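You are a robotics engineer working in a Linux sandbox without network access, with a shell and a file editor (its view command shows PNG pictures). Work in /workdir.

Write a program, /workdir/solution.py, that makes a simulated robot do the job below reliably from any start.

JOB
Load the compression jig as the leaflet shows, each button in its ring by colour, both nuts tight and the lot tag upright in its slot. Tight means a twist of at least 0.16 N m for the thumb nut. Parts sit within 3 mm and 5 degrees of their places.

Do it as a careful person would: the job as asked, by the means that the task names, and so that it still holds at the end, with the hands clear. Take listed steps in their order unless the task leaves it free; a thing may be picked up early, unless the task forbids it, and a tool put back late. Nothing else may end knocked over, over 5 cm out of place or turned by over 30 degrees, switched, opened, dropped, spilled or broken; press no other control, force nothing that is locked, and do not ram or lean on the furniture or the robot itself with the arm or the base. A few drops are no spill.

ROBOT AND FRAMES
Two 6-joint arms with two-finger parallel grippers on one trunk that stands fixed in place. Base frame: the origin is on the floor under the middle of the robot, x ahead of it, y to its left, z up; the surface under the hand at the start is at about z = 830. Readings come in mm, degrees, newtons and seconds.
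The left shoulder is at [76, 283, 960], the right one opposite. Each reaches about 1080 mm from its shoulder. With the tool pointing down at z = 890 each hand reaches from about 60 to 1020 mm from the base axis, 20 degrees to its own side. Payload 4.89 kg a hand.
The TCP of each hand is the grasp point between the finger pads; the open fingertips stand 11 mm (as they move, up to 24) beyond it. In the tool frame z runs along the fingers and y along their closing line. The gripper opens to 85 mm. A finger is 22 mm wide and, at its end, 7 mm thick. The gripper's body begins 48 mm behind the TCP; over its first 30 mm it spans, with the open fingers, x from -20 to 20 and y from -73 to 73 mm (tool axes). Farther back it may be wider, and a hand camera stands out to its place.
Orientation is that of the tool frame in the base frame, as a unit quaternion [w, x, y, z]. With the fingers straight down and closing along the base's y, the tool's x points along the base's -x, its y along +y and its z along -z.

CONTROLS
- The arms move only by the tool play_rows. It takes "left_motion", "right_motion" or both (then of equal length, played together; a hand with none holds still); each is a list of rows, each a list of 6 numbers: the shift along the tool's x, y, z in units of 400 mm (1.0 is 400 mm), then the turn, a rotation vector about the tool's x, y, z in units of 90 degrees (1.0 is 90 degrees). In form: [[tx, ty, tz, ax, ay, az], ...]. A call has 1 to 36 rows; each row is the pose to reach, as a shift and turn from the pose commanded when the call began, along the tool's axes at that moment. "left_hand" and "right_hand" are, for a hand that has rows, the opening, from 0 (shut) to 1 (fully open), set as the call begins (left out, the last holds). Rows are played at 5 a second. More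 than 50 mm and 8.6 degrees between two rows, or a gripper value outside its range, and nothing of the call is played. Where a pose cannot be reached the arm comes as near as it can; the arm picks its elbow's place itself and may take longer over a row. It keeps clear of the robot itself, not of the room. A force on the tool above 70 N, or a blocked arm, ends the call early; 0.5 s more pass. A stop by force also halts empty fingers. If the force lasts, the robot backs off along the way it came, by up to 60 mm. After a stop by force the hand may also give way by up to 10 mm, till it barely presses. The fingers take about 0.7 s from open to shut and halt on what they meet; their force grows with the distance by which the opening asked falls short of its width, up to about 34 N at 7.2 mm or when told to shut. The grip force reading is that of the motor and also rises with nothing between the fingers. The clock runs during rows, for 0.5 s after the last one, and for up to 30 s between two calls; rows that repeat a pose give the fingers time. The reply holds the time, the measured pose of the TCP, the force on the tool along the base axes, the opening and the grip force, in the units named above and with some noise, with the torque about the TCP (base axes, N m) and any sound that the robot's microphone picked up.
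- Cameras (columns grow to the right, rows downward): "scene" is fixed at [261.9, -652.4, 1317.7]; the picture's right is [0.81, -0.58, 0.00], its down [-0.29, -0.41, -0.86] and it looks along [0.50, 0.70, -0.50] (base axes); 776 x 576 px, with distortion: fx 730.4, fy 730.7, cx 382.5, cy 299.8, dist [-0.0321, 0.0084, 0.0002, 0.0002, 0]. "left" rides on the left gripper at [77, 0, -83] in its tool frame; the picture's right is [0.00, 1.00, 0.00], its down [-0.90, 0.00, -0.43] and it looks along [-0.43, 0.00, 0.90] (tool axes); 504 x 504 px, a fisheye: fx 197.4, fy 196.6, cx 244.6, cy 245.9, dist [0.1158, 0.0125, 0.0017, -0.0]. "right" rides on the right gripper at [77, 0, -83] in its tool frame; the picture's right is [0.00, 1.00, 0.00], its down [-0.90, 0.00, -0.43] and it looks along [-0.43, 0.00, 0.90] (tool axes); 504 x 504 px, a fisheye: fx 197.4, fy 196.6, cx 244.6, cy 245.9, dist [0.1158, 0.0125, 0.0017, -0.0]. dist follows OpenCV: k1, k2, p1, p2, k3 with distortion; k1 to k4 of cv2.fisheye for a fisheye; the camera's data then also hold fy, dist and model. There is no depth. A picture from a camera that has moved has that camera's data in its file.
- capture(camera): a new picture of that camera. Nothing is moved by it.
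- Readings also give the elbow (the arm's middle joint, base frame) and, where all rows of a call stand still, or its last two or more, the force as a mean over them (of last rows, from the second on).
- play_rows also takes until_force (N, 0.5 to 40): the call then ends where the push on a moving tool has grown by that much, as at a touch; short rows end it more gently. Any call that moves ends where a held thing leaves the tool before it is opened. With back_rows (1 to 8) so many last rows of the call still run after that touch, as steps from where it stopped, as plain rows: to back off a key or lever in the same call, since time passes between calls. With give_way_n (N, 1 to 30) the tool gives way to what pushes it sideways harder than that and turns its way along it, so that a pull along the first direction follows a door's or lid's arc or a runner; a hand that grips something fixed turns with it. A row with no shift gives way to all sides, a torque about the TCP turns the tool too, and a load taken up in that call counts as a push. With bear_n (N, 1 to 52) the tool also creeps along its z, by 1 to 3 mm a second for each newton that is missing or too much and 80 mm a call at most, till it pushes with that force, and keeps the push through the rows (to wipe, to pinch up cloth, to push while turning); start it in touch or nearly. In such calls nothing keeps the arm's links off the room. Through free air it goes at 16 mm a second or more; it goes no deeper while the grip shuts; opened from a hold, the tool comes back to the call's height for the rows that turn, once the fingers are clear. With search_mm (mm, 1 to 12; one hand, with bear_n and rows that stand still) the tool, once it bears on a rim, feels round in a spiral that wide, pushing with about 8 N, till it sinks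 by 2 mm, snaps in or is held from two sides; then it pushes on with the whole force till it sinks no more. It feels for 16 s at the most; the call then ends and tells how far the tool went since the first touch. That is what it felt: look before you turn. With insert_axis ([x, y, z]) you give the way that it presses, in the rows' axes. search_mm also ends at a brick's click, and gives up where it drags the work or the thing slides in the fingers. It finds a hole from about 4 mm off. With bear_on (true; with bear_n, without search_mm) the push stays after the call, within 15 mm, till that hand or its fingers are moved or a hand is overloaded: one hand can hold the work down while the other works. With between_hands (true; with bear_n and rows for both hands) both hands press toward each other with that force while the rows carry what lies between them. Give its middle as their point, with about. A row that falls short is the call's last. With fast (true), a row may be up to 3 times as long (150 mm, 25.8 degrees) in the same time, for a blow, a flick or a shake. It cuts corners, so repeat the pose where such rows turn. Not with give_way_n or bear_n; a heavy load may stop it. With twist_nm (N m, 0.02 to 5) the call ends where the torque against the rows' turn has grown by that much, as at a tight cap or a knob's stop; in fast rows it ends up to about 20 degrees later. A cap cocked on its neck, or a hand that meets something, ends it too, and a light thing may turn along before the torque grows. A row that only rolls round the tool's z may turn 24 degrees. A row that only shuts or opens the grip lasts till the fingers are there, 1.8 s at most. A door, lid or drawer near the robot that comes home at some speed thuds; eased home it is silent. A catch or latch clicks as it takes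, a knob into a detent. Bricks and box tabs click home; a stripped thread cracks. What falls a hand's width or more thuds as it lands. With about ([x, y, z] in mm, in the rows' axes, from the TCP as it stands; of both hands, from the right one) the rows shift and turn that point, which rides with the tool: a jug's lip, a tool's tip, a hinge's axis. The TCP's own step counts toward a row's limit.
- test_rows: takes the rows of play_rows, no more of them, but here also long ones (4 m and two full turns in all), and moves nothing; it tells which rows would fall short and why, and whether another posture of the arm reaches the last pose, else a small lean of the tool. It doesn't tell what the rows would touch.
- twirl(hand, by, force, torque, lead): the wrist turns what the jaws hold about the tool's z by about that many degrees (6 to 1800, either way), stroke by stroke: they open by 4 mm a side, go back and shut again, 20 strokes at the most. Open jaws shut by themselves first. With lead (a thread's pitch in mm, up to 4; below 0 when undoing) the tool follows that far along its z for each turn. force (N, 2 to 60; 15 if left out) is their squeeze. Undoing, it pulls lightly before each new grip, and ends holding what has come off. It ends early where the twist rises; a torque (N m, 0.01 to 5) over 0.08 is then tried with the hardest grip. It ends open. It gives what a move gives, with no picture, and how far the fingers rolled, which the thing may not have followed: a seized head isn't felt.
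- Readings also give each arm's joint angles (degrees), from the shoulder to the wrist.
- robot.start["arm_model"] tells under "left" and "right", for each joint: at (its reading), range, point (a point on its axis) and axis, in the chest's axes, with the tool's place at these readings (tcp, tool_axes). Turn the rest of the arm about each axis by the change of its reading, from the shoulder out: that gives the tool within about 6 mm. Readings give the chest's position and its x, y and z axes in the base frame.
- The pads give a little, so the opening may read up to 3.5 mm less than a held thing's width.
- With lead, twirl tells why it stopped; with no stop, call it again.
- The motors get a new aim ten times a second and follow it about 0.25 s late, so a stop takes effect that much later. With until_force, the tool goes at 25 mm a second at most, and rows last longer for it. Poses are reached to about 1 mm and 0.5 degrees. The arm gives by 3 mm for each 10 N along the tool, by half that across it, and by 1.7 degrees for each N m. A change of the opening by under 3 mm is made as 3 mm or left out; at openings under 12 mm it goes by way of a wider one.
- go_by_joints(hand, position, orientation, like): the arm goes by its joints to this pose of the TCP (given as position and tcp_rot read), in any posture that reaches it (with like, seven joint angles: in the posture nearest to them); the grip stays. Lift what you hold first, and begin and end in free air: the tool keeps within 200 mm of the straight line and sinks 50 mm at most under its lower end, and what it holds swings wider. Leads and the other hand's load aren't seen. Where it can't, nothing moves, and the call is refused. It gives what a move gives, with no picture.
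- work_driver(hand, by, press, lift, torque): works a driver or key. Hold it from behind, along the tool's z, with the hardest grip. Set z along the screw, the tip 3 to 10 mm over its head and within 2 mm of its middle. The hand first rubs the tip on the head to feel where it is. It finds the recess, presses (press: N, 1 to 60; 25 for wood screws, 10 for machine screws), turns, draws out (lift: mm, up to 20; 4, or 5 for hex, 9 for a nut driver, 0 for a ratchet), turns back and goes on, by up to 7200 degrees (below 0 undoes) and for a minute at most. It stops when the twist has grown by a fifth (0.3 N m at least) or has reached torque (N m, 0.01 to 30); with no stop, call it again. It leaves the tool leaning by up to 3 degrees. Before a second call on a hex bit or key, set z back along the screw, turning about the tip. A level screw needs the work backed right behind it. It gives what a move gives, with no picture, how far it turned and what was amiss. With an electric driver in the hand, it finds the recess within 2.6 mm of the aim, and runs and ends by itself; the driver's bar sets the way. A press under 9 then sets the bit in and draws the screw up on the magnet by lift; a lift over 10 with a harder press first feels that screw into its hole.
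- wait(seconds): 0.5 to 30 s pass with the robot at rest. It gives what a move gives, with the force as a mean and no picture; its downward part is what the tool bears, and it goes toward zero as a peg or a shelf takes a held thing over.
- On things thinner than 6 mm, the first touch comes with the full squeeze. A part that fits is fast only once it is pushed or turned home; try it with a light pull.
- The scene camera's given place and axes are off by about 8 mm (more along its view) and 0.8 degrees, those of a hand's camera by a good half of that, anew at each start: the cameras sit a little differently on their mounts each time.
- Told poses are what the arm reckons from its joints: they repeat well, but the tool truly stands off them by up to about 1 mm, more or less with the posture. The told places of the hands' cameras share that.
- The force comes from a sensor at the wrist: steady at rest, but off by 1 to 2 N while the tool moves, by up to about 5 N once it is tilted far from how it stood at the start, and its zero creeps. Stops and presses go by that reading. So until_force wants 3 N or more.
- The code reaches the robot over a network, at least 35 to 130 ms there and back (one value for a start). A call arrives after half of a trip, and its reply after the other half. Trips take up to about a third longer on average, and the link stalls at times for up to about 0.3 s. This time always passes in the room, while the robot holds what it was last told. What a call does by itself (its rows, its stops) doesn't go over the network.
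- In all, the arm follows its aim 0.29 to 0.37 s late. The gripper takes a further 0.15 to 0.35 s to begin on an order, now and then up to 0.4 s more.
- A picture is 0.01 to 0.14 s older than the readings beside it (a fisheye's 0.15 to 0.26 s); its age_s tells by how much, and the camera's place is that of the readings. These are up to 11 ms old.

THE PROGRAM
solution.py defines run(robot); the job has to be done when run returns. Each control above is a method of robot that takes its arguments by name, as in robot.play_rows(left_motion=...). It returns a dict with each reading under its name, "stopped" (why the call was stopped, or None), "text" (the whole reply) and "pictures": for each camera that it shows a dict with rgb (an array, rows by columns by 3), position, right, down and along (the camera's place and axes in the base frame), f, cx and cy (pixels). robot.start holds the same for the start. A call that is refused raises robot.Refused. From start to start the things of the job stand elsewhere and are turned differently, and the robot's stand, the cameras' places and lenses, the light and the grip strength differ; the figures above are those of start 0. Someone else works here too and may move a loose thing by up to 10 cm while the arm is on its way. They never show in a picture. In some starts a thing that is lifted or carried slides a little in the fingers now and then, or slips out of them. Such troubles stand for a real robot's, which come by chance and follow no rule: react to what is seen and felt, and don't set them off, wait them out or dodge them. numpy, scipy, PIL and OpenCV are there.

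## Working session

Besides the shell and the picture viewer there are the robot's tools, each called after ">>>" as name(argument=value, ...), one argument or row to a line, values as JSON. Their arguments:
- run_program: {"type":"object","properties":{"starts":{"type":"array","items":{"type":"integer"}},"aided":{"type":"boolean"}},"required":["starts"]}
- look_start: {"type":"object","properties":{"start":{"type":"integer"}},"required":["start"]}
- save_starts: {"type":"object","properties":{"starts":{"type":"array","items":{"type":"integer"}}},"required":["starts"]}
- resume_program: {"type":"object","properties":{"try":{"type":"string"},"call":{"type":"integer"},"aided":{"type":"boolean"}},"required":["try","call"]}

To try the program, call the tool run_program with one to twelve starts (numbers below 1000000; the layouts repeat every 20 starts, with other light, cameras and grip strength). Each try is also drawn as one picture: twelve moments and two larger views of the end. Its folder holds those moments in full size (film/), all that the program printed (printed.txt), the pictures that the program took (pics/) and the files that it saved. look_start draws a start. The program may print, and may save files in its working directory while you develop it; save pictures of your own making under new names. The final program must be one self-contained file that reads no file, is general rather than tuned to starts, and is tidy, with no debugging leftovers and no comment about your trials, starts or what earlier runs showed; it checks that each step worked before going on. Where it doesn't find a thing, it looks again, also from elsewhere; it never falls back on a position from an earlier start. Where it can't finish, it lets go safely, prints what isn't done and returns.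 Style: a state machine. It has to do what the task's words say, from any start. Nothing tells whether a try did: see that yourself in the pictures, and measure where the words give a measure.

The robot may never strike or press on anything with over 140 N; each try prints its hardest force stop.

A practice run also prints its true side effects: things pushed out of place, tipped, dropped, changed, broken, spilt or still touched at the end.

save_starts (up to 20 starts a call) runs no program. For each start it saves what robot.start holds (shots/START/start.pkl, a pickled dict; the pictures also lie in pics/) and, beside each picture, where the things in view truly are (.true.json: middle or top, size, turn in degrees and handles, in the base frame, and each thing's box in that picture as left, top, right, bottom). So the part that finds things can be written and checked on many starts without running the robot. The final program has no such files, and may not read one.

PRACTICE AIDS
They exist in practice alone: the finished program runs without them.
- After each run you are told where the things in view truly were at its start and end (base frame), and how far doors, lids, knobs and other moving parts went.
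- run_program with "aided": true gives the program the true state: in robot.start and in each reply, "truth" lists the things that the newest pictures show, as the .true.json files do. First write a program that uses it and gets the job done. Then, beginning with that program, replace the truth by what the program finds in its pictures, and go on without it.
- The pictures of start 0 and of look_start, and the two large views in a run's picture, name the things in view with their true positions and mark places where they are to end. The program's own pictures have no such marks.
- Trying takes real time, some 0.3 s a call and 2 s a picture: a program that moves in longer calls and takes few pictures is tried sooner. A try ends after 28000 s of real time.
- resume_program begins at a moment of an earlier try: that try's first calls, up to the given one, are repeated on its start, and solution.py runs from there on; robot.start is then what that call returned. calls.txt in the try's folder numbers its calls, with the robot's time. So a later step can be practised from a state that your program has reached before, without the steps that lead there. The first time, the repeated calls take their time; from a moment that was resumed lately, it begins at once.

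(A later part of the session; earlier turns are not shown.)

```bash
cd /workdir && cat dev/src/a_geometry.py dev/src/b_models.py dev/src/c_vision.py
```

```text
"""Load the compression jig as its leaflet shows.

The program is a state machine (see Job). It surveys the bench with the hand
cameras, calibrates them on the engraved rings, and then takes each step of the
leaflet through FIND, PICK, CARRY, FIT and CHECK. Lengths are in mm and angles
in degrees, in the robot's base frame unless said otherwise.
"""
import functools
import itertools
from collections import Counter
from dataclasses import dataclass, field
from enum import Enum, auto

import cv2
import numpy as np
from scipy.spatial.transform import Rotation

# Heights of the surfaces.
BENCH = 830.0
TRAY = BENCH + 8.0
BASE_TOP = BENCH + 18.0
SLOT_TOP = BENCH + 30.0
POST_TOP = BENCH + 71.0

# The jig, in its own frame: x along the rings, the slot at the (-x, -y) corner.
RING_PITCH = 36.0
RING_RADIUS = 15.85
POST_X = 66.0
SLOT_XY = (-62.0, -46.0)
THREAD_PITCH = 1.25
NUT_TRAVEL = 8.5  # from where a nut rests on its post down to the platen
NUT_TORQUE = 0.28  # N m; tight is 0.16 or more

FINGER_WIDTH = 22.0
YAW_LIMIT = 115.0

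UP = np.array([0.0, 0.0, 1.0])


# ---------------------------------------------------------------- geometry

def unit(v):
    return v / (np.linalg.norm(v, axis=-1, keepdims=True) + 1e-12)


def turn(vector):
    """Rotation matrix of a rotation vector in degrees."""
    return Rotation.from_rotvec(np.asarray(vector, float), degrees=True).as_matrix()


def wrap(angle, period=360.0):
    return (angle + period / 2) % period - period / 2


def heading(angle):
    return np.array([np.cos(np.radians(angle)), np.sin(np.radians(angle)), 0.0])


def gap(a, b):
    """Distance of two points as seen from above."""
    return float(np.hypot(a[0] - b[0], a[1] - b[1]))


class Pose:
    """A rigid frame: rotation R and origin p."""

    def __init__(self, p=(0, 0, 0), R=np.eye(3)):
        self.p = np.array(p, float)
        self.R = np.array(R, float)

    @staticmethod
    def level(x, y, z, yaw=0.0):
        return Pose((x, y, z), turn(UP * yaw))

    @staticmethod
    def downward(x, y, z, yaw=0.0):
        """The tool pointing down; at yaw 0 its camera is on the robot's side."""
        return Pose((x, y, z), turn(UP * yaw) @ np.diag([-1.0, 1.0, -1.0]))

    def __matmul__(self, other):
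        return Pose(self.R @ other.p + self.p, self.R @ other.R)

    def inverse(self):
        return Pose(-self.R.T @ self.p, self.R.T)

    def apply(self, points):
        return np.asarray(points, float) @ self.R.T + self.p

    def local(self, points):
        return (np.asarray(points, float) - self.p) @ self.R

    def shifted(self, by):
        return Pose(self.p + by, self.R)

    def at_height(self, z):
        return Pose((self.p[0], self.p[1], z), self.R)

    def nudged(self, twist):
        """Shifted by twist[:3] and turned about its own origin by twist[3:]."""
        return Pose(self.p + twist[:3], turn(twist[3:]) @ self.R)

    def twist_to(self, other):
        rotation = Rotation.from_matrix(other.R @ self.R.T)
        return np.r_[other.p - self.p, rotation.as_rotvec(degrees=True)]

    @property
    def yaw(self):
        return float(np.degrees(np.arctan2(-self.R[0, 1], self.R[1, 1])))

    @property
    def tilt(self):
        return float(np.degrees(np.arccos(min(1.0, abs(self.R[2, 2])))))


HALF_TURN = Pose.level(0, 0, 0, 180)


# ------------------------------------------------------------- part models

class Outline:
    """Points on a part's visible edges, in a frame at the middle of its top.

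    A point with a non-zero facing shows only to a camera on that side. Line
    points lie on a thin dark line, all others on a step of colour.
    """

    def __init__(self, points, tangents, line=False, weight=1.0, facing=0.0):
        self.points = np.asarray(points, float)
        self.tangents = np.broadcast_to(tangents, self.points.shape)
        self.facing = np.broadcast_to(facing, self.points.shape)
        self.line = np.broadcast_to(line, len(self.points))
        self.weight = np.broadcast_to(weight, len(self.points))

    def __add__(self, other):
        names = ("points", "tangents", "line", "weight", "facing")
        return Outline(*(np.concatenate([getattr(self, n), getattr(other, n)]) for n in names))


def circle(radius, count, x=0.0, z=0.0, one_sided=False, **style):
    angles = (np.arange(count) + 0.5) * 2 * np.pi / count
    outward = np.c_[np.cos(angles), np.sin(angles), np.zeros(count)]
    return Outline(radius * outward + (x, 0, z), np.cross(UP, outward),
                   facing=outward * one_sided, **style)


def polyline(corners, spacing, **style):
    points, tangents = [], []
    corners = np.asarray(corners, float)
    for a, b in zip(corners[:-1], corners[1:]):
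        count = max(1, round(np.linalg.norm(b - a) / spacing))
        points.append(a + (np.arange(count)[:, None] + 0.5) / count * (b - a))
        tangents.append(np.tile(unit(b - a), (count, 1)))
    return Outline(np.concatenate(points), np.concatenate(tangents), **style)


def rectangle(half_x, half_y, spacing, middle=(0, 0, 0), **style):
    signs = np.array([(-1, -1, 0), (1, -1, 0), (1, 1, 0), (-1, 1, 0), (-1, -1, 0)])
    return polyline(signs * (half_x, half_y, 0) + middle, spacing, **style)


@dataclass(frozen=True)
class Kind:
    """A kind of part. The fingers close on its width, down to a depth under its top.

    The rim is how far down from the top it has that width.
    """
    name: str
    length: float
    width: float
    height: float
    rim: float
    depth: float = 0.0
    bore: float = 0.0
    outline: Outline = field(default=None, compare=False)

    @property
    def round(self):
        return self.length == self.width


def round_kind(name, diameter, height, rim, depth, bevel, bore=0.0):
    outline = (circle(diameter / 2 - bevel, 40)
               + circle(diameter / 2 - 0.3, 40, z=0.3 - rim, one_sided=True, weight=0.4))
    if bore:
        outline += circle(bore / 2, 24)
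    return Kind(name, diameter, diameter, height, rim, depth, bore, outline)


def tag_edges(side):
    """The tag's contour as seen from one side of it."""
    top = polyline([(-17, -side, 0), (17, -side, 0)], 1.5, facing=(0, 5 * side, 0.5))
    ends = [polyline([(x, 0, -2), (x, 0, -26)], 2, facing=(0, side, 0)) for x in (-18.4, 18.4)]
    return top + ends[0] + ends[1]


RINGS = (circle(RING_RADIUS, 40, x=-RING_PITCH, line=True) + circle(RING_RADIUS, 40, line=True)
         + circle(RING_RADIUS, 40, x=RING_PITCH, line=True))
BASE_EDGE = rectangle(89.2, 54.3, 5, weight=0.25)
SLOT_EDGE = rectangle(18.8, 3.2, 3, (*SLOT_XY, SLOT_TOP - BASE_TOP), weight=0.25)
PLATEN_EDGE = (rectangle(79.5, 24.6, 5, weight=0.25)
               + circle(5.0, 16, x=-POST_X, weight=0.5) + circle(5.0, 16, x=POST_X, weight=0.5))

JIG = Kind("jig", 180, 110, 18, rim=18, outline=RINGS + BASE_EDGE)
LOADED_JIG = Kind("jig", 180, 110, 18, rim=18, outline=BASE_EDGE + SLOT_EDGE)
PLATEN = Kind("platen", 160, 50, 8, rim=8, depth=11, outline=RINGS + PLATEN_EDGE)
SPACER = round_kind("spacer", 20, 9.4, rim=9.4, depth=8, bevel=0.3, bore=9.3)
BUTTON = round_kind("button", 29, 12.5, rim=12.5, depth=11, bevel=0.25)
NUT = round_kind("thumb nut", 30, 16, rim=10.5, depth=11.5, bevel=0.8, bore=8.1)
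TAG = Kind("lot tag", 36, 2, 42, rim=15, depth=15, outline=tag_edges(1) + tag_edges(-1))


@dataclass(eq=False)
class Step:
    """A step of the leaflet: a part, and its seat's place and floor on the jig."""
    kind: Kind
    x: float
    y: float
    floor: float
    colour: str = None

    @property
    def seat(self):
        return Pose.level(self.x, self.y, self.floor + self.kind.height - BASE_TOP)

    def __str__(self):
        name = f"{self.colour} {self.kind.name}" if self.colour else self.kind.name
        return f"{name} at {self.x:+.0f} mm, {self.floor - BASE_TOP:.0f} mm over the base"


def leaflet():
    """The steps in their order; the colours run from the slot's end."""
    steps, floor = [], BASE_TOP
    for colours in (("pink", "white", "blue"), ("red", "yellow", "green")):
        steps += [Step(SPACER, x, 0, floor) for x in (-POST_X, POST_X)]
        steps += [Step(BUTTON, RING_PITCH * (i - 1), 0, floor, colour) for i, colour in enumerate(colours)]
        steps.append(Step(PLATEN, 0, 0, floor + BUTTON.height))
        floor += BUTTON.height + PLATEN.height
    steps += [Step(NUT, x, 0, floor) for x in (-POST_X, POST_X)]
    return steps + [Step(TAG, *SLOT_XY, BASE_TOP)]


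# ---------------------------------------------------------------- pictures

def finger_reach(opening):
    """How far the fingertips stand beyond the TCP at this opening."""
    return float(np.interp(opening, (0, 8, 20, 27, 36, 45, 60, 85),
                           (23.6, 24.0, 23.9, 23.5, 22.7, 21.4, 18.4, 10.5)))


def told_camera(picture):
    axes = np.array([picture["right"], picture["down"], picture["along"]], float).T
    return Pose(picture["position"], Rotation.from_matrix(axes).as_matrix())


def sample(image, pixels, mode=cv2.INTER_LINEAR):
    """The image's values at pixels, an array of shape (rows, columns, 2)."""
    return cv2.remap(image, pixels.astype(np.float32), None, mode, borderMode=cv2.BORDER_REPLICATE)


def edge_field(image, softness):
    """Edge directions as doubled angles, of length near 1 on any clear edge."""
    smooth = cv2.GaussianBlur(image, (0, 0), 0.7)
    gx = cv2.Sobel(smooth, cv2.CV_32F, 1, 0) / 8
    gy = cv2.Sobel(smooth, cv2.CV_32F, 0, 1) / 8
    doubled = np.dstack([(gx * gx - gy * gy).mean(2), 2 * (gx * gy).mean(2)])
    size = np.linalg.norm(doubled, axis=2, keepdims=True) + 1e-6
    return doubled / size * np.sqrt(size) / (np.sqrt(size) + softness)


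class Eye:
    """A hand camera: where it is told to sit on the tool, and where it does."""

    def __init__(self, tool, picture):
        self.told_mount = tool.inverse() @ told_camera(picture)
        self.mount = self.told_mount
        self.calibrated = False


class View:
    """One picture of a hand camera."""

    def __init__(self, eye, picture, position, opening):
        self.eye = eye
        self.opening = opening
        self.tool = Pose(position, told_camera(picture).R @ eye.told_mount.R.T)
        self.image = np.asarray(picture["rgb"], np.float32)
        self.focal = np.array([picture["f"], picture["fy"]], float)
        self.centre = np.array([picture["cx"], picture["cy"]], float)
        self.lens = np.r_[np.asarray(picture["dist"], float)[::-1], 1.0]
        self.covers = []

    def edges(self):
        return edge_field(self.image, 4.0)

    def roughness(self):
        """Near 1 along edges, near 0 on plain surfaces and on their soft highlights."""
        band = abs(cv2.GaussianBlur(self.image, (0, 0), 1.2) - cv2.GaussianBlur(self.image, (0, 0), 2.5)).max(2)
        return cv2.dilate(band ** 2 / (band ** 2 + 5.0 ** 2), np.ones((3, 3), np.uint8))

    @property
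    def camera(self):
        return self.tool @ self.eye.mount

    def project(self, points):
        q = self.camera.local(points)
        radius = np.hypot(q[..., 0], q[..., 1]) + 1e-9
        angle = np.arctan2(radius, q[..., 2])
        scale = angle * np.polyval(self.lens, angle ** 2) / radius
        return q[..., :2] * scale[..., None] * self.focal + self.centre

    def cover(self, pose, kind):
        """Note a part whose top hides what lies under it."""
        self.covers.append((pose, kind.length / 2 + 3, kind.width / 2 + 3))

    def shows(self, points):
        """Which points are in the picture, clear of the gripper and the covers."""
        points = np.asarray(points, float)
        seen = unit(self.camera.local(points))[..., 2] > np.cos(np.radians(63))
        eye = self.eye.mount.p
        ray = self.tool.local(points) - eye
        run = np.maximum(-ray[..., 0], 1e-6)
        front = eye + ray * np.minimum((eye[0] - 13) / run, 1)[..., None]
        back = eye + ray * np.minimum((eye[0] + 12) / run, 1)[..., None]
        free = (front[..., 0] > 13.01) | (front[..., 2] > finger_reach(self.opening) + 2)
        between = (np.maximum(abs(front[..., 1]), abs(back[..., 1])) < self.opening / 2 - 0.5)
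        seen &= free | (between & (front[..., 2] > -22))
        for pose, half_x, half_y in self.covers:
            eye, q = pose.local(self.camera.p), pose.local(points)
            hit = eye + (q - eye) * (eye[2] / (eye[2] - q[..., 2]))[..., None]
            seen &= (q[..., 2] > -1) | (abs(hit[..., 0]) > half_x) | (abs(hit[..., 1]) > half_y)
        return seen

    def colours(self, points):
        return sample(self.image, self.project(points)[None])[0]

    def plan(self, grid):
        """The picture as seen from straight above, on a grid of level points."""
        return sample(self.image, self.project(grid), cv2.INTER_CUBIC)

    def draw(self, outline, pose):
        """The outline's visible points: their indices, pixels and normals."""
        points = pose.apply(outline.points)
        facing = ((outline.facing @ pose.R.T) * unit(self.camera.p - points)).sum(1)
        index = np.flatnonzero(self.shows(points) & (facing >= 0.2 * outline.facing.any(1)))
        pixels = self.project(points[index])
        along = unit(self.project(points[index] + 0.1 * outline.tangents[index] @ pose.R.T) - pixels)
        return index, pixels, np.c_[along[:, 1], -along[:, 0]]

    def match(self, outline, pose, shifts):
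        """How well the outline lies on edges, for each of these shifts of its pose.

        All directions of edge count alike, so that a straight line is no match for a thin oval.
        """
        index, pixels, normals = self.draw(outline, pose)
        if len(index) < 12:
            return np.zeros(len(shifts))
        moved = self.project(pose.p + shifts) - self.project(pose.p)
        field = sample(self.edges, moved[:, None] + pixels)
        doubled = np.c_[normals[:, 0] ** 2 - normals[:, 1] ** 2, 2 * normals[:, 0] * normals[:, 1]]
        weight = outline.weight[index]
        weight = weight / ((normals @ normals.T) ** 8 @ weight + 0.05 * weight.sum())
        return np.einsum("spk,pk->s", field, doubled * weight[:, None]) / weight.sum()

    def trace(self, outline, pose, reach):
        """Find the edge within reach pixels of each visible point of the outline."""
        index, pixels, normals = self.draw(outline, pose)
        if not len(index):
            return Marks(self, index, pixels, normals, np.zeros(0))
        offsets = np.arange(-reach - 1.75, reach + 1.76, 0.25)
        across = pixels[:, None] + offsets[None, :, None] * normals[:, None]
        aside = 0.7 * np.c_[-normals[:, 1], normals[:, 0]][:, None]
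        profile = sum(sample(self.image, across + k * aside, cv2.INTER_CUBIC) for k in (-1, 0, 1)) / 3
        grey = profile.mean(2)
        before, after = grey[:, :-12], grey[:, 12:]
        dip = (before + after) / 2 - grey[:, 6:-6] - 0.3 * abs(before - after)
        step = np.sqrt(((profile[:, 9:-3] - profile[:, 3:-9]) ** 2).mean(2))
        response = np.where(outline.line[index, None], dip, step)
        offsets = offsets[6:-6]
        peak = (response[:, 1:-1] >= response[:, :-2]) & (response[:, 1:-1] >= response[:, 2:])
        nearness = 1 / (1 + (offsets[1:-1] / reach) ** 2)
        best = (response[:, 1:-1] * peak * nearness).argmax(1)
        rows = np.arange(len(index))
        a, b, c = (response[rows, best + k] for k in range(3))
        offset = offsets[best + 1] + 0.25 * np.clip((a - c) / (2 * (a - 2 * b + c) - 1e-9), -1, 1)
        strength = np.where(peak[rows, best] & (b > 4), b / (abs(b) + 10), 0.0)
        return Marks(self, index, pixels + offset[:, None] * normals, normals, strength)


@dataclass
class Marks:
    """Where one view shows the edges of an outline."""
    view: View
    index: np.ndarray
    pixels: np.ndarray
    normals: np.ndarray
    strength: np.ndarray

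    def misses(self, points):
        return ((self.view.project(points) - self.pixels) * self.normals).sum(1)


LOOSE = 50.0
LEVEL_PLAY = np.array([LOOSE, LOOSE, 0.01, 0.01, 0.01, LOOSE])
EDGE_NOISE = 0.4


def align(views, outline, pose, play, reaches=(3, 2, 1.5, 1.5), prior=None, eye=None):
    """Move the pose until the outline lies on the edges in all views.

    play is how far each of its six freedoms may stray from the prior pose.
    With an eye, that camera's mount is adjusted along with it.
    """
    prior = prior or pose
    for reach in reaches:
        traced = [view.trace(outline, pose, reach) for view in views]
        for _ in range(3):
            stiffness = np.r_[1 / np.asarray(play, float) ** 2, np.full(6, 1e12)]
            strayed = np.r_[prior.twist_to(pose), np.zeros(6)]
            if eye:
                stiffness[6:] = 1 / np.array([8, 8, 8, 0.8, 0.8, 0.8]) ** 2
                strayed[6:] = eye.told_mount.twist_to(eye.mount)
            matrix, pull = np.diag(stiffness), -stiffness * strayed
            for marks in traced:
                points = pose.apply(outline.points[marks.index])
                miss = marks.misses(points)
                slope = np.stack([marks.misses(points + 0.01 * e) - miss for e in np.eye(3)], 1) / 0.01
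                spin = np.radians(np.cross(points - pose.p, slope))
                swing = np.radians(np.cross(points - marks.view.camera.p, slope))
                axes = marks.view.tool.R
                jacobian = np.hstack([slope, spin, -slope @ axes, -swing @ axes])
                weight = marks.strength * outline.weight[marks.index] / EDGE_NOISE ** 2
                weight = weight / (1 + (miss / (0.3 * reach)) ** 2)
                matrix += jacobian.T @ (jacobian * weight[:, None])
                pull -= jacobian.T @ (miss * weight)
            change = np.linalg.solve(matrix, pull)
            pose = pose.nudged(change[:6])
            if eye:
                eye.mount = eye.mount.nudged(change[6:])
    return pose


def support(views, outline, pose, within=0.8):
    """The share of the outline's visible points that lie on an edge."""
    found = visible = 0.0
    for view in views:
        marks = view.trace(outline, pose, 2)
        close = abs(marks.misses(pose.apply(outline.points[marks.index]))) < within
        found += outline.weight[marks.index] @ (close & (marks.strength > 0))
        visible += outline.weight[marks.index].sum()
    return found / max(visible, 0.15 * outline.weight.sum() * len(views), 1e-9)


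def level_grid(middle, half_x, half_y, z, spacing=1.0):
    """Points on a level plane; x grows along the columns, y along the rows."""
    x, y = np.meshgrid(middle[0] + np.arange(-half_x, half_x + 0.01, spacing),
                       middle[1] + np.arange(-half_y, half_y + 0.01, spacing))
    return np.dstack([x, y, np.full_like(x, z)])


def peaks(response, least, apart):
    """Rows and columns of the local maxima, the highest first."""
    top = cv2.dilate(response, np.ones((2 * apart + 1, 2 * apart + 1), np.uint8))
    places = np.argwhere((response >= top) & (response > least))
    return places[np.argsort(-response[places[:, 0], places[:, 1]])]


def annulus(radius, blur):
    """A ring-shaped kernel of sum 1, and the angle of each of its cells."""
    y, x = np.mgrid[-20:21, -20:21]
    ring = np.exp(-0.5 * ((np.hypot(x, y) - radius) / blur) ** 2)
    return (ring / ring.sum()).astype(np.float32), np.arctan2(y, x).astype(np.float32)
```

```bash
cd /workdir && cat dev/src/d_find.py dev/src/e_round.py
```

```text
# ---------------------------------------------------------- finding things

@dataclass(eq=False)
class Sighting:
    """A part as it was seen, and how well its outline fitted. Only a button has a colour."""
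    kind: Kind
    pose: Pose
    score: float
    colour: str = None

    @property
    def middle(self):
        """The middle of what the fingers close on."""
        return self.pose.apply((0, 0, -self.kind.rim / 2))

    def overlaps(self, point, margin=0.0):
        x, y, _ = self.pose.local((*point[:2], self.pose.p[2]))
        return abs(x) < self.kind.length / 2 + margin and abs(y) < self.kind.width / 2 + margin


def distinct(sightings, apart):
    """The best of the sightings at each place."""
    ranked = sorted(sightings, key=lambda sighting: -sighting.score)
    return [a for i, a in enumerate(ranked) if all(gap(a.middle, b.middle) > apart for b in ranked[:i])]


def ring_rows(view, near=None):
    """Level poses at the middle of each row of three engraved rings, the clearest first."""
    kernel = annulus(RING_RADIUS, 0.9)[0] - annulus(RING_RADIUS - 4, 1.5)[0]
    rows = []
    for z in BASE_TOP + np.array([3, -8, 14, 25]):
        grid = level_grid(view.camera.p, 260, 300, z) if near is None else level_grid(near, 95, 95, z)
        grey = view.plan(grid).mean(2)
        dip = cv2.GaussianBlur(grey, (0, 0), 2.5) - cv2.GaussianBlur(grey, (0, 0), 0.8)
        dip = np.tanh(dip / 3) * view.shows(grid)
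        response = cv2.filter2D(dip.astype(np.float32), -1, kernel)
        places = tuple(peaks(response, 0.22, 8)[:40].T)
        rings, clarity = grid[places], response[places]
        for m, middle in enumerate(rings):
            around = np.flatnonzero(abs(np.linalg.norm(rings - middle, axis=1) - RING_PITCH) < 3)
            for a, b in itertools.combinations(around, 2):
                if gap((rings[a] + rings[b]) / 2, middle) < 1.6:
                    along = rings[b] - rings[a]
                    pose = Pose.level(*rings[[a, b, m]].mean(0), np.degrees(np.arctan2(along[1], along[0])))
                    rows.append(Sighting(PLATEN, pose, clarity[[a, b, m]].min()))
    return [row.pose for row in distinct(rows, 25)]


def face_slot(views, pose):
    """The jig's pose, turned half round if that brings the slot onto the dark block."""
    block = level_grid(SLOT_XY, 18, 4, 6, 2).reshape(-1, 3)
    options = (pose, pose @ HALF_TURN)
    shade = [np.median(np.vstack([view.colours(points)[view.shows(points)] for view in views]))
             for points in (option.apply(block) for option in options)]
    return options[int(np.argmin(shade))] if min(shade) < 0.8 * max(shade) else None


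def ringed_parts(view):
    """The jig and the platens that a view shows."""
    found = []
    for row in ring_rows(view):
        pose = align([view], RINGS, row, (LOOSE, LOOSE, 10, 0.01, 0.01, LOOSE), (2, 1.5))
        options = []
        for kind, edge in ((JIG, BASE_EDGE), (PLATEN, PLATEN_EDGE)):
            fitted = align([view], kind.outline, pose, (LOOSE, LOOSE, 10, 0.5, 0.5, LOOSE), (2, 1.5))
            options.append((min(support([view], edge, fitted), support([view], RINGS, fitted)), kind, fitted))
        certainty, kind, pose = max(options, key=lambda option: option[0])
        if certainty > 0.5 and abs(pose.p[2] - BASE_TOP) < 30:
            found.append(Sighting(kind, pose, certainty))
    return found


def calibrate(views, kind, pose):
    """Fit a hand camera's mount to its views of a ringed part; gives the part's pose."""
    eye = views[0].eye
    eye.mount = eye.told_mount
    matched = []
    for view in views:
        rows = [row for row in ring_rows(view, pose.p) if gap(row.p, pose.p) < 25]
        if rows:
            row = Pose.level(*rows[0].p, pose.yaw + wrap(rows[0].yaw - pose.yaw, 180))
            matched.append((view, align([view], RINGS, row, (LOOSE, LOOSE, 10, 0.01, 0.01, LOOSE))))
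    if len(matched) < 3:
        return None

    # Each view alone puts the part elsewhere; a shift of the camera explains that.
    matrix = np.vstack([np.hstack([np.eye(3)[:, :2], -view.tool.R]) for view, _ in matched])
    target = np.concatenate([seen.p - UP * pose.p[2] for _, seen in matched])
    x, y, *shift = np.linalg.lstsq(matrix, target, rcond=None)[0]
    eye.mount = eye.mount.shifted(shift)
    pose = Pose.level(x, y, pose.p[2], np.median([seen.yaw - pose.yaw for _, seen in matched]) + pose.yaw)
    pose = align(views, RINGS, pose, LEVEL_PLAY, (3, 2), eye=eye)
    pose = align(views, kind.outline, pose, LEVEL_PLAY, (2, 1.5, 1.5), eye=eye)
    eye.calibrated = support(views, RINGS, pose, within=0.5) > 0.6
    return pose if eye.calibrated else None


def resting_height(kind, lean):
    """How high a leaning round part's middle lies over what its low edge rests on."""
    return kind.width / 2 * np.sin(np.radians(lean)) + kind.rim / 2 * np.cos(np.radians(lean))


def resting_poses(kind, near, floors):
    """Ways for a part to rest over a point: flat on a floor, or leaning from the lowest."""
    if kind is TAG:
        return [Pose.level(*near[:2], max(min(floors), TRAY) + TAG.height, yaw) for yaw in range(-90, 90, 6)]
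    poses = [Pose.level(*near[:2], floor + kind.height) for floor in floors]
    for lean in (20, 32, 44):
        middle = np.array([*near[:2], min(floors) + resting_height(kind, lean)])
        for direction in range(0, 360, 30):
            R = turn(heading(direction) * lean)
            poses.append(Pose(middle + R[:, 2] * kind.rim / 2, R))
    return poses


def fit_score(view, kind, pose):
    """How well the part's outline fits, from about 0 to 1."""
    directions = view.match(kind.outline, pose, np.zeros((1, 3)))[0]
    return float(directions * (0.5 + 0.5 * support([view], kind.outline, pose, within=0.5)))


def locate(views, kind, poses, within):
    """The part in the pose that fits best, from among these poses shifted a little."""
    shifts = level_grid((0, 0), within, within, 0).reshape(-1, 3)
    guesses = []
    for pose in poses:
        scores = sum(view.match(kind.outline, pose, shifts) for view in views)
        guesses.append((scores.max(), pose.shifted(shifts[scores.argmax()])))
    guesses = [guess for _, guess in sorted(guesses, key=lambda guess: -guess[0])]
    fits = []
    for guess in [g for g in guesses if g.tilt < 1][:2] + [g for g in guesses if g.tilt >= 1][:3]:
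        swing = 8 if guess.tilt >= 1 else 0.01
        play = (LOOSE, LOOSE, 0.2 + swing / 8, swing, swing, 0.01 if kind.round else 10)
        pose = align(views, kind.outline, guess, play, (2, 1.5, 1.5))
        if guess.tilt < 1 or 10 < pose.tilt < 60:
            scores = [fit_score(view, kind, pose) for view in views]
            face_on = max(unit(view.camera.p - pose.p) @ pose.R[:, 2] for view in views)
            fits.append(Sighting(kind, pose, (np.mean(scores) + min(scores)) / 2 * min(1, face_on / 0.6) ** 2))
    return max(fits, key=lambda fit: fit.score + 0.02 * (fit.pose.tilt < 1))


def locate_seated(views, kind, seat):
    """A part in or near its seat, free to stand high or to lean."""
    shifts = level_grid((0, 0), 8, 8, 0).reshape(-1, 3)
    shifts = np.vstack([shifts + z * UP for z in ((0, 3, 6, 9) if kind is NUT else (0,))])
    scores = sum(view.match(kind.outline, seat, shifts) for view in views)
    swing = {BUTTON: 0.01, NUT: 0.01}.get(kind, 3)
    play = (LOOSE, LOOSE, 0.3 if kind is BUTTON else 2, swing, swing, 0.01 if kind.round else 3)
    pose = align(views, kind.outline, seat.shifted(shifts[scores.argmax()]), play, (2, 1.5, 1.5))
    return Sighting(kind, pose, np.mean([fit_score(view, kind, pose) for view in views]))


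def hue_and_saturation(colours):
    hsv = cv2.cvtColor(np.array(colours, np.float32, ndmin=3), cv2.COLOR_RGB2HSV)
    return hsv[..., 0].squeeze(), hsv[..., 1].squeeze()


def face_colour(views, part):
    """The colour of a round part's top face, in the view where it is least burnt out."""
    points = part.pose.apply(circle((part.kind.width + part.kind.bore) / 4, 24).points)
    return min((np.median(view.colours(points), axis=0) for view in views), key=np.max)


def button_colour(views, button):
    """The name of a button's colour; glare pales its top, but not its side."""
    colours = [face_colour(views, button)]
    side = circle(BUTTON.width / 2, 36, z=-BUTTON.height / 2, one_sided=True)
    points, outward = button.pose.apply(side.points), side.facing @ button.pose.R.T
    lit = np.vstack([view.colours(points)[(outward * unit(view.camera.p - points)).sum(1) > 0.28]
                     for view in views])
    if len(lit):
        colours.append(np.median(lit, axis=0))
    hue, saturation = max(map(hue_and_saturation, colours), key=lambda colour: colour[1])
    if saturation < (0.33 if 10 < hue < 85 else 0.17):
        return "white"
    if hue < 22 or hue > 290:
        return "red" if saturation > 0.47 else "pink"
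    return "yellow" if hue < 85 else "green" if hue < 165 else "blue"


def hollow(views, part):
    """Whether a view shows a dark hole well inside the part's top face."""
    inside = part.pose.apply(level_grid((0, 0), 9, 9, 0).reshape(-1, 3))
    inside = inside[np.linalg.norm(inside - part.pose.p, axis=1) < part.kind.width / 2 - 6]
    face = part.pose.apply(circle(part.kind.width / 2 - 2.5, 24).points)
    return min(view.colours(inside).sum(1).min() / np.median(view.colours(face).sum(1))
               for view in views) < 0.55


def identify_round(views, near, floors, kinds=(SPACER, BUTTON), within=9):
    """The round part near a point, if there is one; a button with a hole is a nut."""
    found = max((locate(views, kind, resting_poses(kind, near, floors), within) for kind in kinds),
                key=lambda sighting: sighting.score)
    if found.kind is BUTTON and hollow(views, found):
        found = locate(views, NUT, resting_poses(NUT, near, floors), within)
    if found.kind is BUTTON:
        found.colour = button_colour(views, found)
        return found if found.score > 0.35 else None
    hue, saturation = hue_and_saturation(face_colour(views, found))
    metal = saturation > 0.25 and 25 < hue < 70 if found.kind is NUT else saturation < 0.25
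    least = 0.3 if found.kind is NUT or found.pose.tilt < 10 else 0.15
    return found if metal and found.score > least and hollow(views, found) else None


def tag_coloured(colours):
    hue, saturation = hue_and_saturation(colours)
    return (hue > 9) & (hue < 26) & (saturation > 0.38)


def tag_share(views, pose, points):
    """How much of the tag's colour shows at these points of its frame."""
    return float(np.mean([tag_coloured(view.colours(pose.apply(points))) for view in views]))


def identify_tag(views, near, floors):
    """The tag near a point: its outline fits, and its colour ends there."""
    tag = locate(views, TAG, resting_poses(TAG, near, floors), 15)
    on_it = tag_share(views, tag.pose, [(x, 0, z) for x in range(-15, 16, 3) for z in (-1, -3, -6)])
    around = tag_share(views, tag.pose, circle(45, 36).points)
    return tag if tag.score > 0.3 and on_it > 0.5 and around < 0.1 else None


def likely_places(view, z):
    """Where a view suggests a part at about this height, as (strength, kind, point)."""
    grid = level_grid(view.camera.p, 270, 270, z)
    edges = edge_field(view.plan(grid), 3.0) * view.shows(grid)[..., None].astype(np.float32)
    places = []
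    for kind in (SPACER, BUTTON):
        ring, angle = annulus(kind.width / 2, 1.2)
        response = (cv2.filter2D(edges[..., 0], -1, ring * np.cos(2 * angle))
                    + cv2.filter2D(edges[..., 1], -1, ring * np.sin(2 * angle)))
        places += [(response[r, c], kind, grid[r, c]) for r, c in peaks(response, 0.24, 10)]

    grid = grid[::2, ::2] + 25 * UP
    tinted = (tag_coloured(view.plan(grid).clip(0, 255)) & view.shows(grid)).astype(np.float32)
    response = cv2.GaussianBlur(tinted, (0, 0), 3.5) - cv2.GaussianBlur(tinted, (0, 0), 10)
    return places + [(response[r, c], TAG, grid[r, c]) for r, c in peaks(response, 0.08, 10)]


def loose_parts(views, floors_at, z=TRAY + 5):
    """The round parts and the tag that two or more of these views agree on."""
    places = [(*place, view) for view in views for place in likely_places(view, z)]
    found, tried = [], []
    for _, kind, point, view in sorted(places, key=lambda place: -place[0]):
        if any(k is kind and gap(point, p) < 9 for k, p in tried):
            continue
        if not any(k is kind and v is not view and gap(point, p) < 14 for _, k, p, v in places):
            continue
        tried.append((kind, point))
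        showing = [v for v in views if v.shows(level_grid(point, 14, 14, point[2], 14)).all()]
        showing.sort(key=lambda v: gap(v.camera.p, point))
        showing = showing[:2] + [v for v in showing[2:3] if gap(v.camera.p, point) < 220]
        if len(showing) >= 2:
            found.append(identify_tag(showing, point, floors_at(point)) if kind is TAG
                         else identify_round(showing, point, floors_at(point), (kind,)))
    return distinct(filter(None, found), 14)


def clutter(views, points):
    """How rough the bench looks at the points; 1 where no view shows it."""
    total = count = 0
    for view in views:
        seen = view.shows(points) & (np.linalg.norm((points - view.camera.p)[..., :2], axis=-1) < 280)
        total = total + seen * sample(view.roughness, view.project(points))
        count = count + seen
    return np.where(count > 0, total / np.maximum(count, 1), 1.0)
```

```bash
cd /workdir && cat dev/src/f_bench.py dev/src/g_hand.py; cat dev/build.sh dev/hook.py dev/tr.sh dev/rl.py
```

```text
# --------------------------------------------------------------- the bench

class Bench:
    """What is known of the bench: the jig, the loose parts, and where there is room."""

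    def __init__(self):
        self.views = []
        self.jig = None
        self.deck = BASE_TOP
        self.stock = []
        self.front, self.back = 0.0, np.inf

    def forget(self, point, within=12):
        self.stock = [part for part in self.stock if gap(part.middle, point) > within]

    def note(self, parts):
        for part in parts:
            self.forget(part.middle)
            if self.front - 130 < part.middle[0] < self.back + 120:
                self.stock.append(part)

    def measure(self):
        """Take the depth of the work area from the parts that were clearly seen."""
        clear = [part for part in self.stock if part.score > 0.5 and part.pose.tilt < 10]
        places = [part.middle[0] for part in clear] + [self.jig.p[0]]
        self.front, self.back = min(places), max(places)
        self.stock, stock = [], self.stock
        self.note(stock)

    def floors_at(self, point):
        """The heights of what a part at this point may be lying on."""
        tops = [(Sighting(JIG, self.jig, 1), {BASE_TOP, self.deck, self.deck + BUTTON.height})]
        tops += [(part, {part.pose.p[2]}) for part in self.stock if part.kind is PLATEN]
        floors = {BENCH, TRAY}
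        for top, heights in tops:
            if top.overlaps(point, -6):
                return sorted(heights)
            if top.overlaps(point):
                floors |= heights
        return sorted(floors)

    def tall_things(self):
        """Points that the upper parts of the fingers have to stay away from."""
        posts = list(self.jig.apply([(-POST_X, 0, 0), (POST_X, 0, 0)]))
        return posts + [part.middle for part in self.stock if part.kind is TAG]

    def clear_spots(self, kind, near):
        """Level poses on the bare bench with room for a part and the fingers, the nearest first."""
        spacing = 3
        grid = level_grid(((self.front + self.back) / 2, 0), (self.back - self.front) / 2 + 200, 620,
                          BENCH, spacing)
        taken = cv2.blur(clutter(self.views, grid), (3, 3)) > 0.25
        for thing in self.stock + [Sighting(JIG, self.jig, 1)]:
            x, y, _ = np.moveaxis(abs(thing.pose.local(grid)), 2, 0)
            margin = 40 if thing.kind is JIG else 8
            taken |= (x < thing.kind.length / 2 + margin) & (y < thing.kind.width / 2 + margin)
        room = np.ones(((kind.length + 50) // spacing, (kind.width + 50) // spacing), np.uint8)
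        free = cv2.dilate(taken.astype(np.uint8), room) == 0
        free &= (grid[..., 0] > self.jig.p[0] - 260) & (grid[..., 0] < self.back - 60) & (abs(grid[..., 1]) < 520)
        spots = sorted(grid[::3, ::3][free[::3, ::3]], key=lambda spot: gap(spot, near))
        return [Pose.level(*spot[:2], BENCH + kind.height, 90) for spot in spots]


# ------------------------------------------------------------------ grasps

LEANS = {TAG: (0, -12, 12, -24, 24, -34, 34, -42, 42), PLATEN: (0, -8, 8, -15, 15, -22, 22)}


def grasp_pose(part, yaw, aside=0.0, lean=0.0):
    """The tool's pose that has the fingers at their depth on either side of a part."""
    kind = part.kind
    flat_on_bench = part.pose.tilt < 10 and part.pose.p[2] - kind.height < BENCH + 4
    lowest = (BENCH if flat_on_bench else TRAY) + 1.0 + FINGER_WIDTH / 2 * np.sin(np.radians(abs(lean)))
    tips = max(part.pose.p[2] - kind.depth, lowest)
    tool = Pose.downward(*(part.middle + aside * heading(yaw))[:2], tips, yaw)
    return tool @ Pose(R=turn((0, lean, 0))) @ Pose((0, 0, -finger_reach(kind.width)))


def grasp_opening(kind):
    return kind.width + 14


def both_ways(yaw):
    """The yaws along this line that the wrist can take with the camera not at the back."""
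    yaw = wrap(yaw, 180)
    return [way for way in (yaw, yaw - np.copysign(180, yaw)) if abs(way) < YAW_LIMIT]


def grasp_cost(part, grasp, views, tall_things):
    """How much seems to be in the way of the fingers."""
    inner, outer = part.kind.width / 2 + 5, grasp_opening(part.kind) / 2 + 11
    pad = level_grid((0, (inner + outer) / 2), FINGER_WIDTH / 2 + 1, (outer - inner) / 2, 0, 2)
    under_tool = Pose.level(*grasp.p[:2], part.middle[2] - 2, grasp.yaw)
    cost = np.mean(clutter(views, under_tool.apply(np.vstack([pad, -pad]))) ** 2)
    for x, y, _ in under_tool.local(tall_things):
        cost += abs(x) < 22 and 8 < abs(y) < 75
    return cost + 0.01 * abs(grasp.yaw) / 90 + 0.004 * gap(grasp.p, part.middle)


def grasps(part, views, tall_things):
    """The ways to take a part, the best first."""
    if not part.kind.round:
        return [grasp_pose(part, yaw, lean=lean) for lean in LEANS[part.kind] for yaw in both_ways(part.pose.yaw)]
    if part.pose.tilt > 10:
        x, y, _ = part.pose.R[:, 2]
        across = np.degrees(np.arctan2(y, x))
        return [grasp_pose(part, yaw, aside) for swing, aside in ((0, 0), (15, 0), (-15, 0), (0, 4), (0, -4))
                for yaw in both_ways(across + swing)]
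    asides = (0,) if part.kind is NUT else (0, -3, 3)
    options = [grasp_pose(part, yaw, aside) for yaw in range(-90, 91, 10) for aside in asides]
    return sorted(options, key=lambda grasp: grasp_cost(part, grasp, views, tall_things))


def in_tool(tool, part, level=False):
    """A part's pose in the tool's frame; a round part takes the tool's yaw."""
    R = part.pose.R
    if part.kind.round:
        axis = UP if level else R[:, 2]
        along = unit(np.cross(tool.R[:, 1], axis))
        R = np.c_[along, np.cross(axis, along), axis]
    return tool.inverse() @ Pose(part.pose.p, R)


def locate_held(view, kind, expected):
    """A held part that may have slid or turned between the pads; expected is in the tool's frame.

    A button's turn is left out: its plain outline doesn't tell it, and it drops flat anyway.
    """
    tool = view.tool
    pivot = Pose((0, 0, finger_reach(kind.width) - kind.depth / 2))
    shifts = np.array([(x, 0, z) for x in np.arange(-8, 8.1, 0.5) for z in range(-4, 7)])
    guesses = []
    for angle in (0,) if kind is BUTTON else range(-40, 41, 8) if kind.round else range(-12, 13, 3):
        pose = tool @ pivot @ Pose(R=turn((0, angle, 0))) @ pivot.inverse() @ expected
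        scores = view.match(kind.outline, pose, shifts @ tool.R.T) - 0.015 * abs(shifts[:, 2]) - 0.003 * abs(angle)
        guesses.append((scores.max(), pose.shifted(tool.R @ shifts[scores.argmax()])))
    guess = max(guesses, key=lambda option: option[0])[1]
    swing = 0.01 if kind is BUTTON else 2
    play = (LOOSE, LOOSE, 0.3, swing, swing, 0.01) if kind.round else (LOOSE, LOOSE, 2, swing, swing, swing)
    pose = align([view], kind.outline, guess, play, (2, 1.5, 1.5))
    return Sighting(kind, pose, fit_score(view, kind, pose))


# ------------------------------------------------------------------- hands

class Setback(Exception):
    """A step has not gone as planned."""


OVERHEAD = BENCH + 136
LOOKOUT = BENCH + 210
ROW_LIMIT = 36
TOUCH = 4.0

# The arm: both long links stretched, the wrist's sideways offset, its link, and the tool.
ARM_SPAN, WRIST_ASIDE, WRIST_LINK, TOOL_LENGTH = 817.0, 127.0, 100.0, 242.0


class Hand:
    """One arm with its gripper and its camera."""

    def __init__(self, robot, name):
        self.robot = robot
        self.name = name
        self.side = 1 if name == "left" else -1
        self.reading = robot.start
        self.shoulder = np.add(robot.start["chest position"], robot.start["arm_model"][name]["point"][0])
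        self.eye = Eye(self.pose, robot.start["pictures"][name])

    def read(self, name):
        return self.reading[f"{self.name}_{name}"]

    @property
    def pose(self):
        w, x, y, z = self.read("tcp_rot")
        return Pose(self.read("position"), Rotation.from_quat([x, y, z, w]).as_matrix())

    @property
    def opening(self):
        return float(self.read("grip_width"))

    def spare_reach(self, pose):
        """By how much the arm could stretch farther than this pose needs."""
        wrist = pose.apply((0, 0, -TOOL_LENGTH)) - self.shoulder
        outward = unit(wrist * (1, 1, 0))
        link = unit(np.array([-pose.R[2, 2], pose.R[:, 2] @ outward]))
        ahead = np.sqrt(max(gap(wrist, (0, 0)) ** 2 - WRIST_ASIDE ** 2, 0))
        return ARM_SPAN - np.linalg.norm((ahead, wrist[2]) - WRIST_LINK * link)

    def reaches(self, pose):
        return self.spare_reach(pose) > 6

    def nearest(self, pose):
        """The pose, leaning outward and then drawn back as far as it is out of reach."""
        outward = unit((pose.p - self.shoulder) * (1, 1, 0))
        while not self.reaches(pose):
            lean = np.cross(outward, UP) * (pose.tilt < 40)
            pose = pose.nudged(np.r_[-outward, lean])
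        return pose

    def play(self, poses, opening=None, **options):
        """Run through the poses; gives whether a touch that was asked for ended that."""
        steps = [self.pose.inverse() @ pose for pose in poses]
        options[f"{self.name}_motion"] = [
            [*(step.p / 400), *(Rotation.from_matrix(step.R).as_rotvec(degrees=True) / 90)] for step in steps]
        if opening is not None:
            options[f"{self.name}_hand"] = float(np.clip(opening / 85, 0, 1))
        self.reading = self.robot.play_rows(**options)
        stopped = self.reading["stopped"]
        if stopped and "as was asked" not in stopped and "search_mm" not in options:
            raise Setback(stopped)
        return bool(stopped)

    def move(self, goal, opening=None, settle=1, **options):
        """Go straight to the goal, easing in and out."""
        start = self.pose
        twist = start.twist_to(goal)
        count = int(1.5 * max(np.linalg.norm(twist[:3]) / 45, np.linalg.norm(twist[3:]) / 8.2)) + 1
        if count + settle > ROW_LIMIT:
            return (self.move(start.nudged(twist / 2), opening, 0, **options)
                    or self.move(goal, None, settle, **options))
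        shares = np.arange(1, count + 1) / count
        poses = [start.nudged(twist * s * s * (3 - 2 * s)) for s in shares]
        return self.play(poses + [goal] * settle, opening, **options)

    def feel(self, goal, settle=1):
        """Go slowly to the goal; gives whether a touch came first."""
        return self.move(goal, settle=settle, until_force=TOUCH)

    def rise(self, z):
        if self.pose.p[2] < z - 2:
            self.move(self.nearest(self.pose.at_height(z)), settle=0)

    def travel(self, goal, opening=None, settle=3):
        """Rise to the goal's height or the clear one, and go across to the goal."""
        self.rise(min(goal.p[2], OVERHEAD))
        if abs(goal.yaw - self.pose.yaw) > 150:
            self.move(Pose.downward(*(self.pose.p + goal.p) / 2, (self.pose.yaw + goal.yaw) / 2), settle=0)
        self.move(self.nearest(goal), opening, settle)

    def park(self):
        home = Pose.downward(430, 400 * self.side, LOOKOUT + 40)
        if gap(self.pose.p, home.p) > 10:
            self.travel(home, settle=0)

    def grip(self, opening):
        self.play([self.pose] * 3, opening)

    def press(self, force, **options):
        """Push straight down until nothing gives, then take the push off."""
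        rows = 2 if "search_mm" in options else 30
        self.play([self.pose] * rows, bear_n=force, insert_axis=list(-UP @ self.pose.R), **options)
        if "search_mm" not in options:
            self.move(self.pose.shifted(0.25 * force * UP))

    def twirl(self, by):
        """Turn the nut between the fingers, on or off; gives whether the full twist ended that."""
        self.reading = self.robot.twirl(hand=self.name, by=by, force=20, torque=NUT_TORQUE * (1 + (by < 0)),
                                        lead=float(np.copysign(THREAD_PITCH, by)))
        return "torque asked for" in (self.reading["stopped"] or "")

    def look(self):
        picture = self.robot.capture(camera=self.name)["pictures"][self.name]
        return View(self.eye, picture, self.pose.p, self.opening)

    def look_from(self, point, z, yaw, opening=85):
        self.travel(Pose.downward(point[0], point[1], z, yaw), opening)
        return self.look()

    def look_around(self, point, yaws=(-50, 50)):
        """Close views of a point from several sides, the nearest side first."""
        ordered = sorted(yaws, reverse=self.pose.yaw > np.mean(yaws))
        return [self.look_from(point, OVERHEAD, yaw) for yaw in ordered]


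@dataclass
class Plan:
    """A hand, its grasp for a part, and whether it can seat the part from that grasp."""
    hand: Hand
    grasp: Pose
    seats: bool


#!/bin/bash
# build.sh -> solution.py with dev hooks; build.sh final -> without
cd /workdir/dev; cat src/*.py > sol.py
if [ "$1" = final ]; then cp sol.py ../solution.py; else cat sol.py hook.py > ../solution.py; fi
python -m pyflakes sol.py 2>/dev/null || python -c "import sol"


# ===== dev hooks =====
import pickle as _pk, time as _tm, traceback as _tb
np.set_printoptions(precision=1,suppress=True,linewidth=200)
_CAP=750; _LOG=[]; _F=open('trace.txt','w'); _S={'state':'','job':None,'truth':None}
def _p(*a): print(*a,file=_F,flush=True)
class _Robot:
    def __init__(s,r): s.r=r; s.start=r.start; s.Refused=r.Refused; s.n=0
    def __getattr__(s,name):
        def call(**k):
            if s.n>=_CAP or _tm.process_time()>900: raise SystemExit('dev cap reached')
            out=getattr(s.r,name)(**k); s.n+=1
            if name=='capture': _S['pic']=out['pictures'][k['camera']]; _S['truth']=out.get('truth')
            else:
                h=k.get('hand') or ('left' if 'left_motion' in k else 'right'); st=out['stopped'] or ''
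                _p('   %d %s %s'%(s.n,name[:5],h[0]),np.array(out[h+'_position']),'w',out[h+'_grip_width'],'F',np.array(out[h+'_contact_force']),{a:b for a,b in k.items() if a in('bear_n','search_mm','until_force')} or '',out.get('fingers rolled',''),'TOUCH' if 'as was asked' in st else st[:200])
            return out
        return call
_look=Hand.look
def _look2(self):
    v=_look(self); j=_S['job']; v.n=len(_LOG)
    _LOG.append(dict(hand=self.name,pic={k:x for k,x in _S['pic'].items() if k!='rgb'},p=self.pose.p,opening=self.opening,state=_S['state'],step=j.steps.index(j.step) if j.step else -1,truth=_S['truth'],call=j.robot.n,
        held=None if j.held is None else (j.held.p.copy(),j.held.R.copy()),kind=j.part and j.part.kind.name))
    return v
Hand.look=_look2
def _f(s): return 'None' if s is None else '%s %s %s tilt %.0f yaw %.1f s %.2f'%(s.kind.name,s.colour or '',s.middle,s.pose.tilt,s.pose.yaw,s.score)
def _wrap(name):
    f=getattr(Job,name)
    def g(self):
        _S['state']=name; _p('== %s [%s] view %d cpu %.0f'%(name.upper(),self.step,len(_LOG),_tm.process_time()))
        try: return f(self)
        except Setback as e: _p('!! SETBACK',e); raise
        finally:
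            if name in('survey','search'):
                if self.bench.jig: _p('  jig',self.bench.jig.p,'%.2f'%self.bench.jig.yaw)
                for s in self.bench.stock: _p('  stock',_f(s))
            if name=='find' and self.step.kind is PLATEN: _p('  part',_f(self.part))
            if name in('pick','carry') and self.held is not None: _p('  held',self.held.p,'tilt %.1f'%self.held.tilt)
    setattr(Job,name,g)
for _s in State:
    if _s is not State.DONE: _wrap(_s.name.lower())
def _trace(name):
    f=globals()[name]
    def g(*a,**k):
        r=f(*a,**k)
        if _S['state'] not in('survey','search'): _p('    %s ->'%name,_f(r))
        return r
    globals()[name]=g
for _n in('identify_round','identify_tag','locate_held','locate_seated'): _trace(_n)
_jip=Job.track_jig
def _jip2(self,views):
    j=self.bench.jig; sp=support(views,LOADED_JIG.outline,j,within=1.5); r=_jip(self,views)
    _p('    jig %s %.2f'%(r,sp),self.bench.jig.p[:2],'%.2f'%self.bench.jig.yaw,'truth',[(t['centre'],t['tilt']) for t in _S['truth'] or [] if gap(t['centre'],views[0].tool.p)<25 and t['centre'][2]>POST_TOP]); return r
Job.track_jig=_jip2
def run(robot):
    j=Job(_Robot(robot)); _S['job']=j
    try: j.run()
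    finally:
        _p('END cpu %.0f'%_tm.process_time())
        _pk.dump(dict(log=_LOG,eyes={h.name:[(m.p,m.R) for m in(h.eye.told_mount,h.eye.mount)] for h in j.hands},jig=j.bench.jig and (j.bench.jig.p,j.bench.jig.R)),open('log.pkl','wb'))
#!/bin/bash
# tr.sh run : compact trace
for d in /workdir/runs/$1*; do echo "### $(basename $d) calls $(grep -c . $d/calls.txt) $(tail -1 $d/trace.txt | cut -c1-40)"; grep "^==\|^!!" $d/trace.txt | awk '/^!!/{printf "{%s} ", substr($0,12,70); next} $2=="NEXT"{printf "| "; next} {printf "%s ", substr($2,1,1) tolower(substr($2,2,2))} END{print ""}' | sed 's/Fin Pic Car Fit Che/ok/g; s/Fin Pic Car Fit Tig Che/ok/g'; grep -v "^$" $d/printed.txt | grep "Not done\|sit right\|giving\|Error\|line \|While" | tail -6 | cut -c1-150; done
"""offline loader for runs made with hook.py"""
import pickle, glob, os, json, time, sys
from sol import *
np.set_printoptions(precision=2,suppress=True,linewidth=200)
def show(im,name='a.png'): cv2.imwrite('/workdir/dev/'+name,np.clip(im,0,255).astype(np.uint8)[...,::-1])
def rundir(r):
    return r if os.path.isdir(r) else sorted(glob.glob('/workdir/runs/%s*'%r))[-1]
class Run:
    def __init__(s,r):
        s.dir=rundir(r); s.D=pickle.load(open(s.dir+'/log.pkl','rb')); s.log=s.D['log']
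        s.files=sorted([f for f in glob.glob(s.dir+'/pics/*.png') if not os.path.basename(f).startswith('000_')],key=lambda f:int(os.path.basename(f).split('_')[0]))
        s.eyes={}
        for h,(t,m) in s.D['eyes'].items():
            e=Eye.__new__(Eye); e.told_mount=Pose(*t); e.mount=Pose(*m); e.calibrated=True; s.eyes[h]=e
        s.jig=s.D['jig'] and Pose(*s.D['jig'])
        s.start=int(s.dir.split('start')[-1])
    def view(s,i):
        e=s.log[i]; pic=dict(e['pic']); pic['rgb']=cv2.imread(s.files[i])[...,::-1]
        v=View(s.eyes[e['hand']],pic,e['p'],e['opening']); v.n=i; return v
    def truth0(s):
        return json.load(open('/workdir/shots/%d/pics/000_scene.true.json'%(s.start%20)))['things']
def overlay(v,items,centre=None,half=60,scale=4):
    """items: (outline,pose,colour)"""
    c=v.project(np.array(centre)) if centre is not None else np.array([252,252])
    x0,y0=int(c[0]-half),int(c[1]-half)
    M=np.array([[scale,0,-x0*scale+scale/2-.5],[0,scale,-y0*scale+scale/2-.5]],float)
    im=cv2.warpAffine(v.image,M,(int(2*half*scale),int(2*half*scale)),flags=cv2.INTER_CUBIC).clip(0,255).astype(np.uint8).copy()
    for o,p,col in items:
        _,px,_=v.draw(o,p)
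        for q in px: cv2.circle(im,tuple(np.round(M@np.r_[q,1]).astype(int).tolist()),1,col,-1)
    cv2.putText(im,str(getattr(v,'n','')),(3,14),0,0.5,(255,0,255),1)
    return im
def tile(ims,cols=4):
    ims=list(ims); ims+= [np.zeros_like(ims[0])]*(-len(ims)%cols)
    return np.vstack([np.hstack(ims[i:i+cols]) for i in range(0,len(ims),cols)])
def F(s): return 'None' if s is None else '%s %s %s tilt %.0f yaw %.1f s %.2f'%(s.kind.name,s.colour or '',s.middle.round(1),s.pose.tilt,s.pose.yaw,s.score)
```

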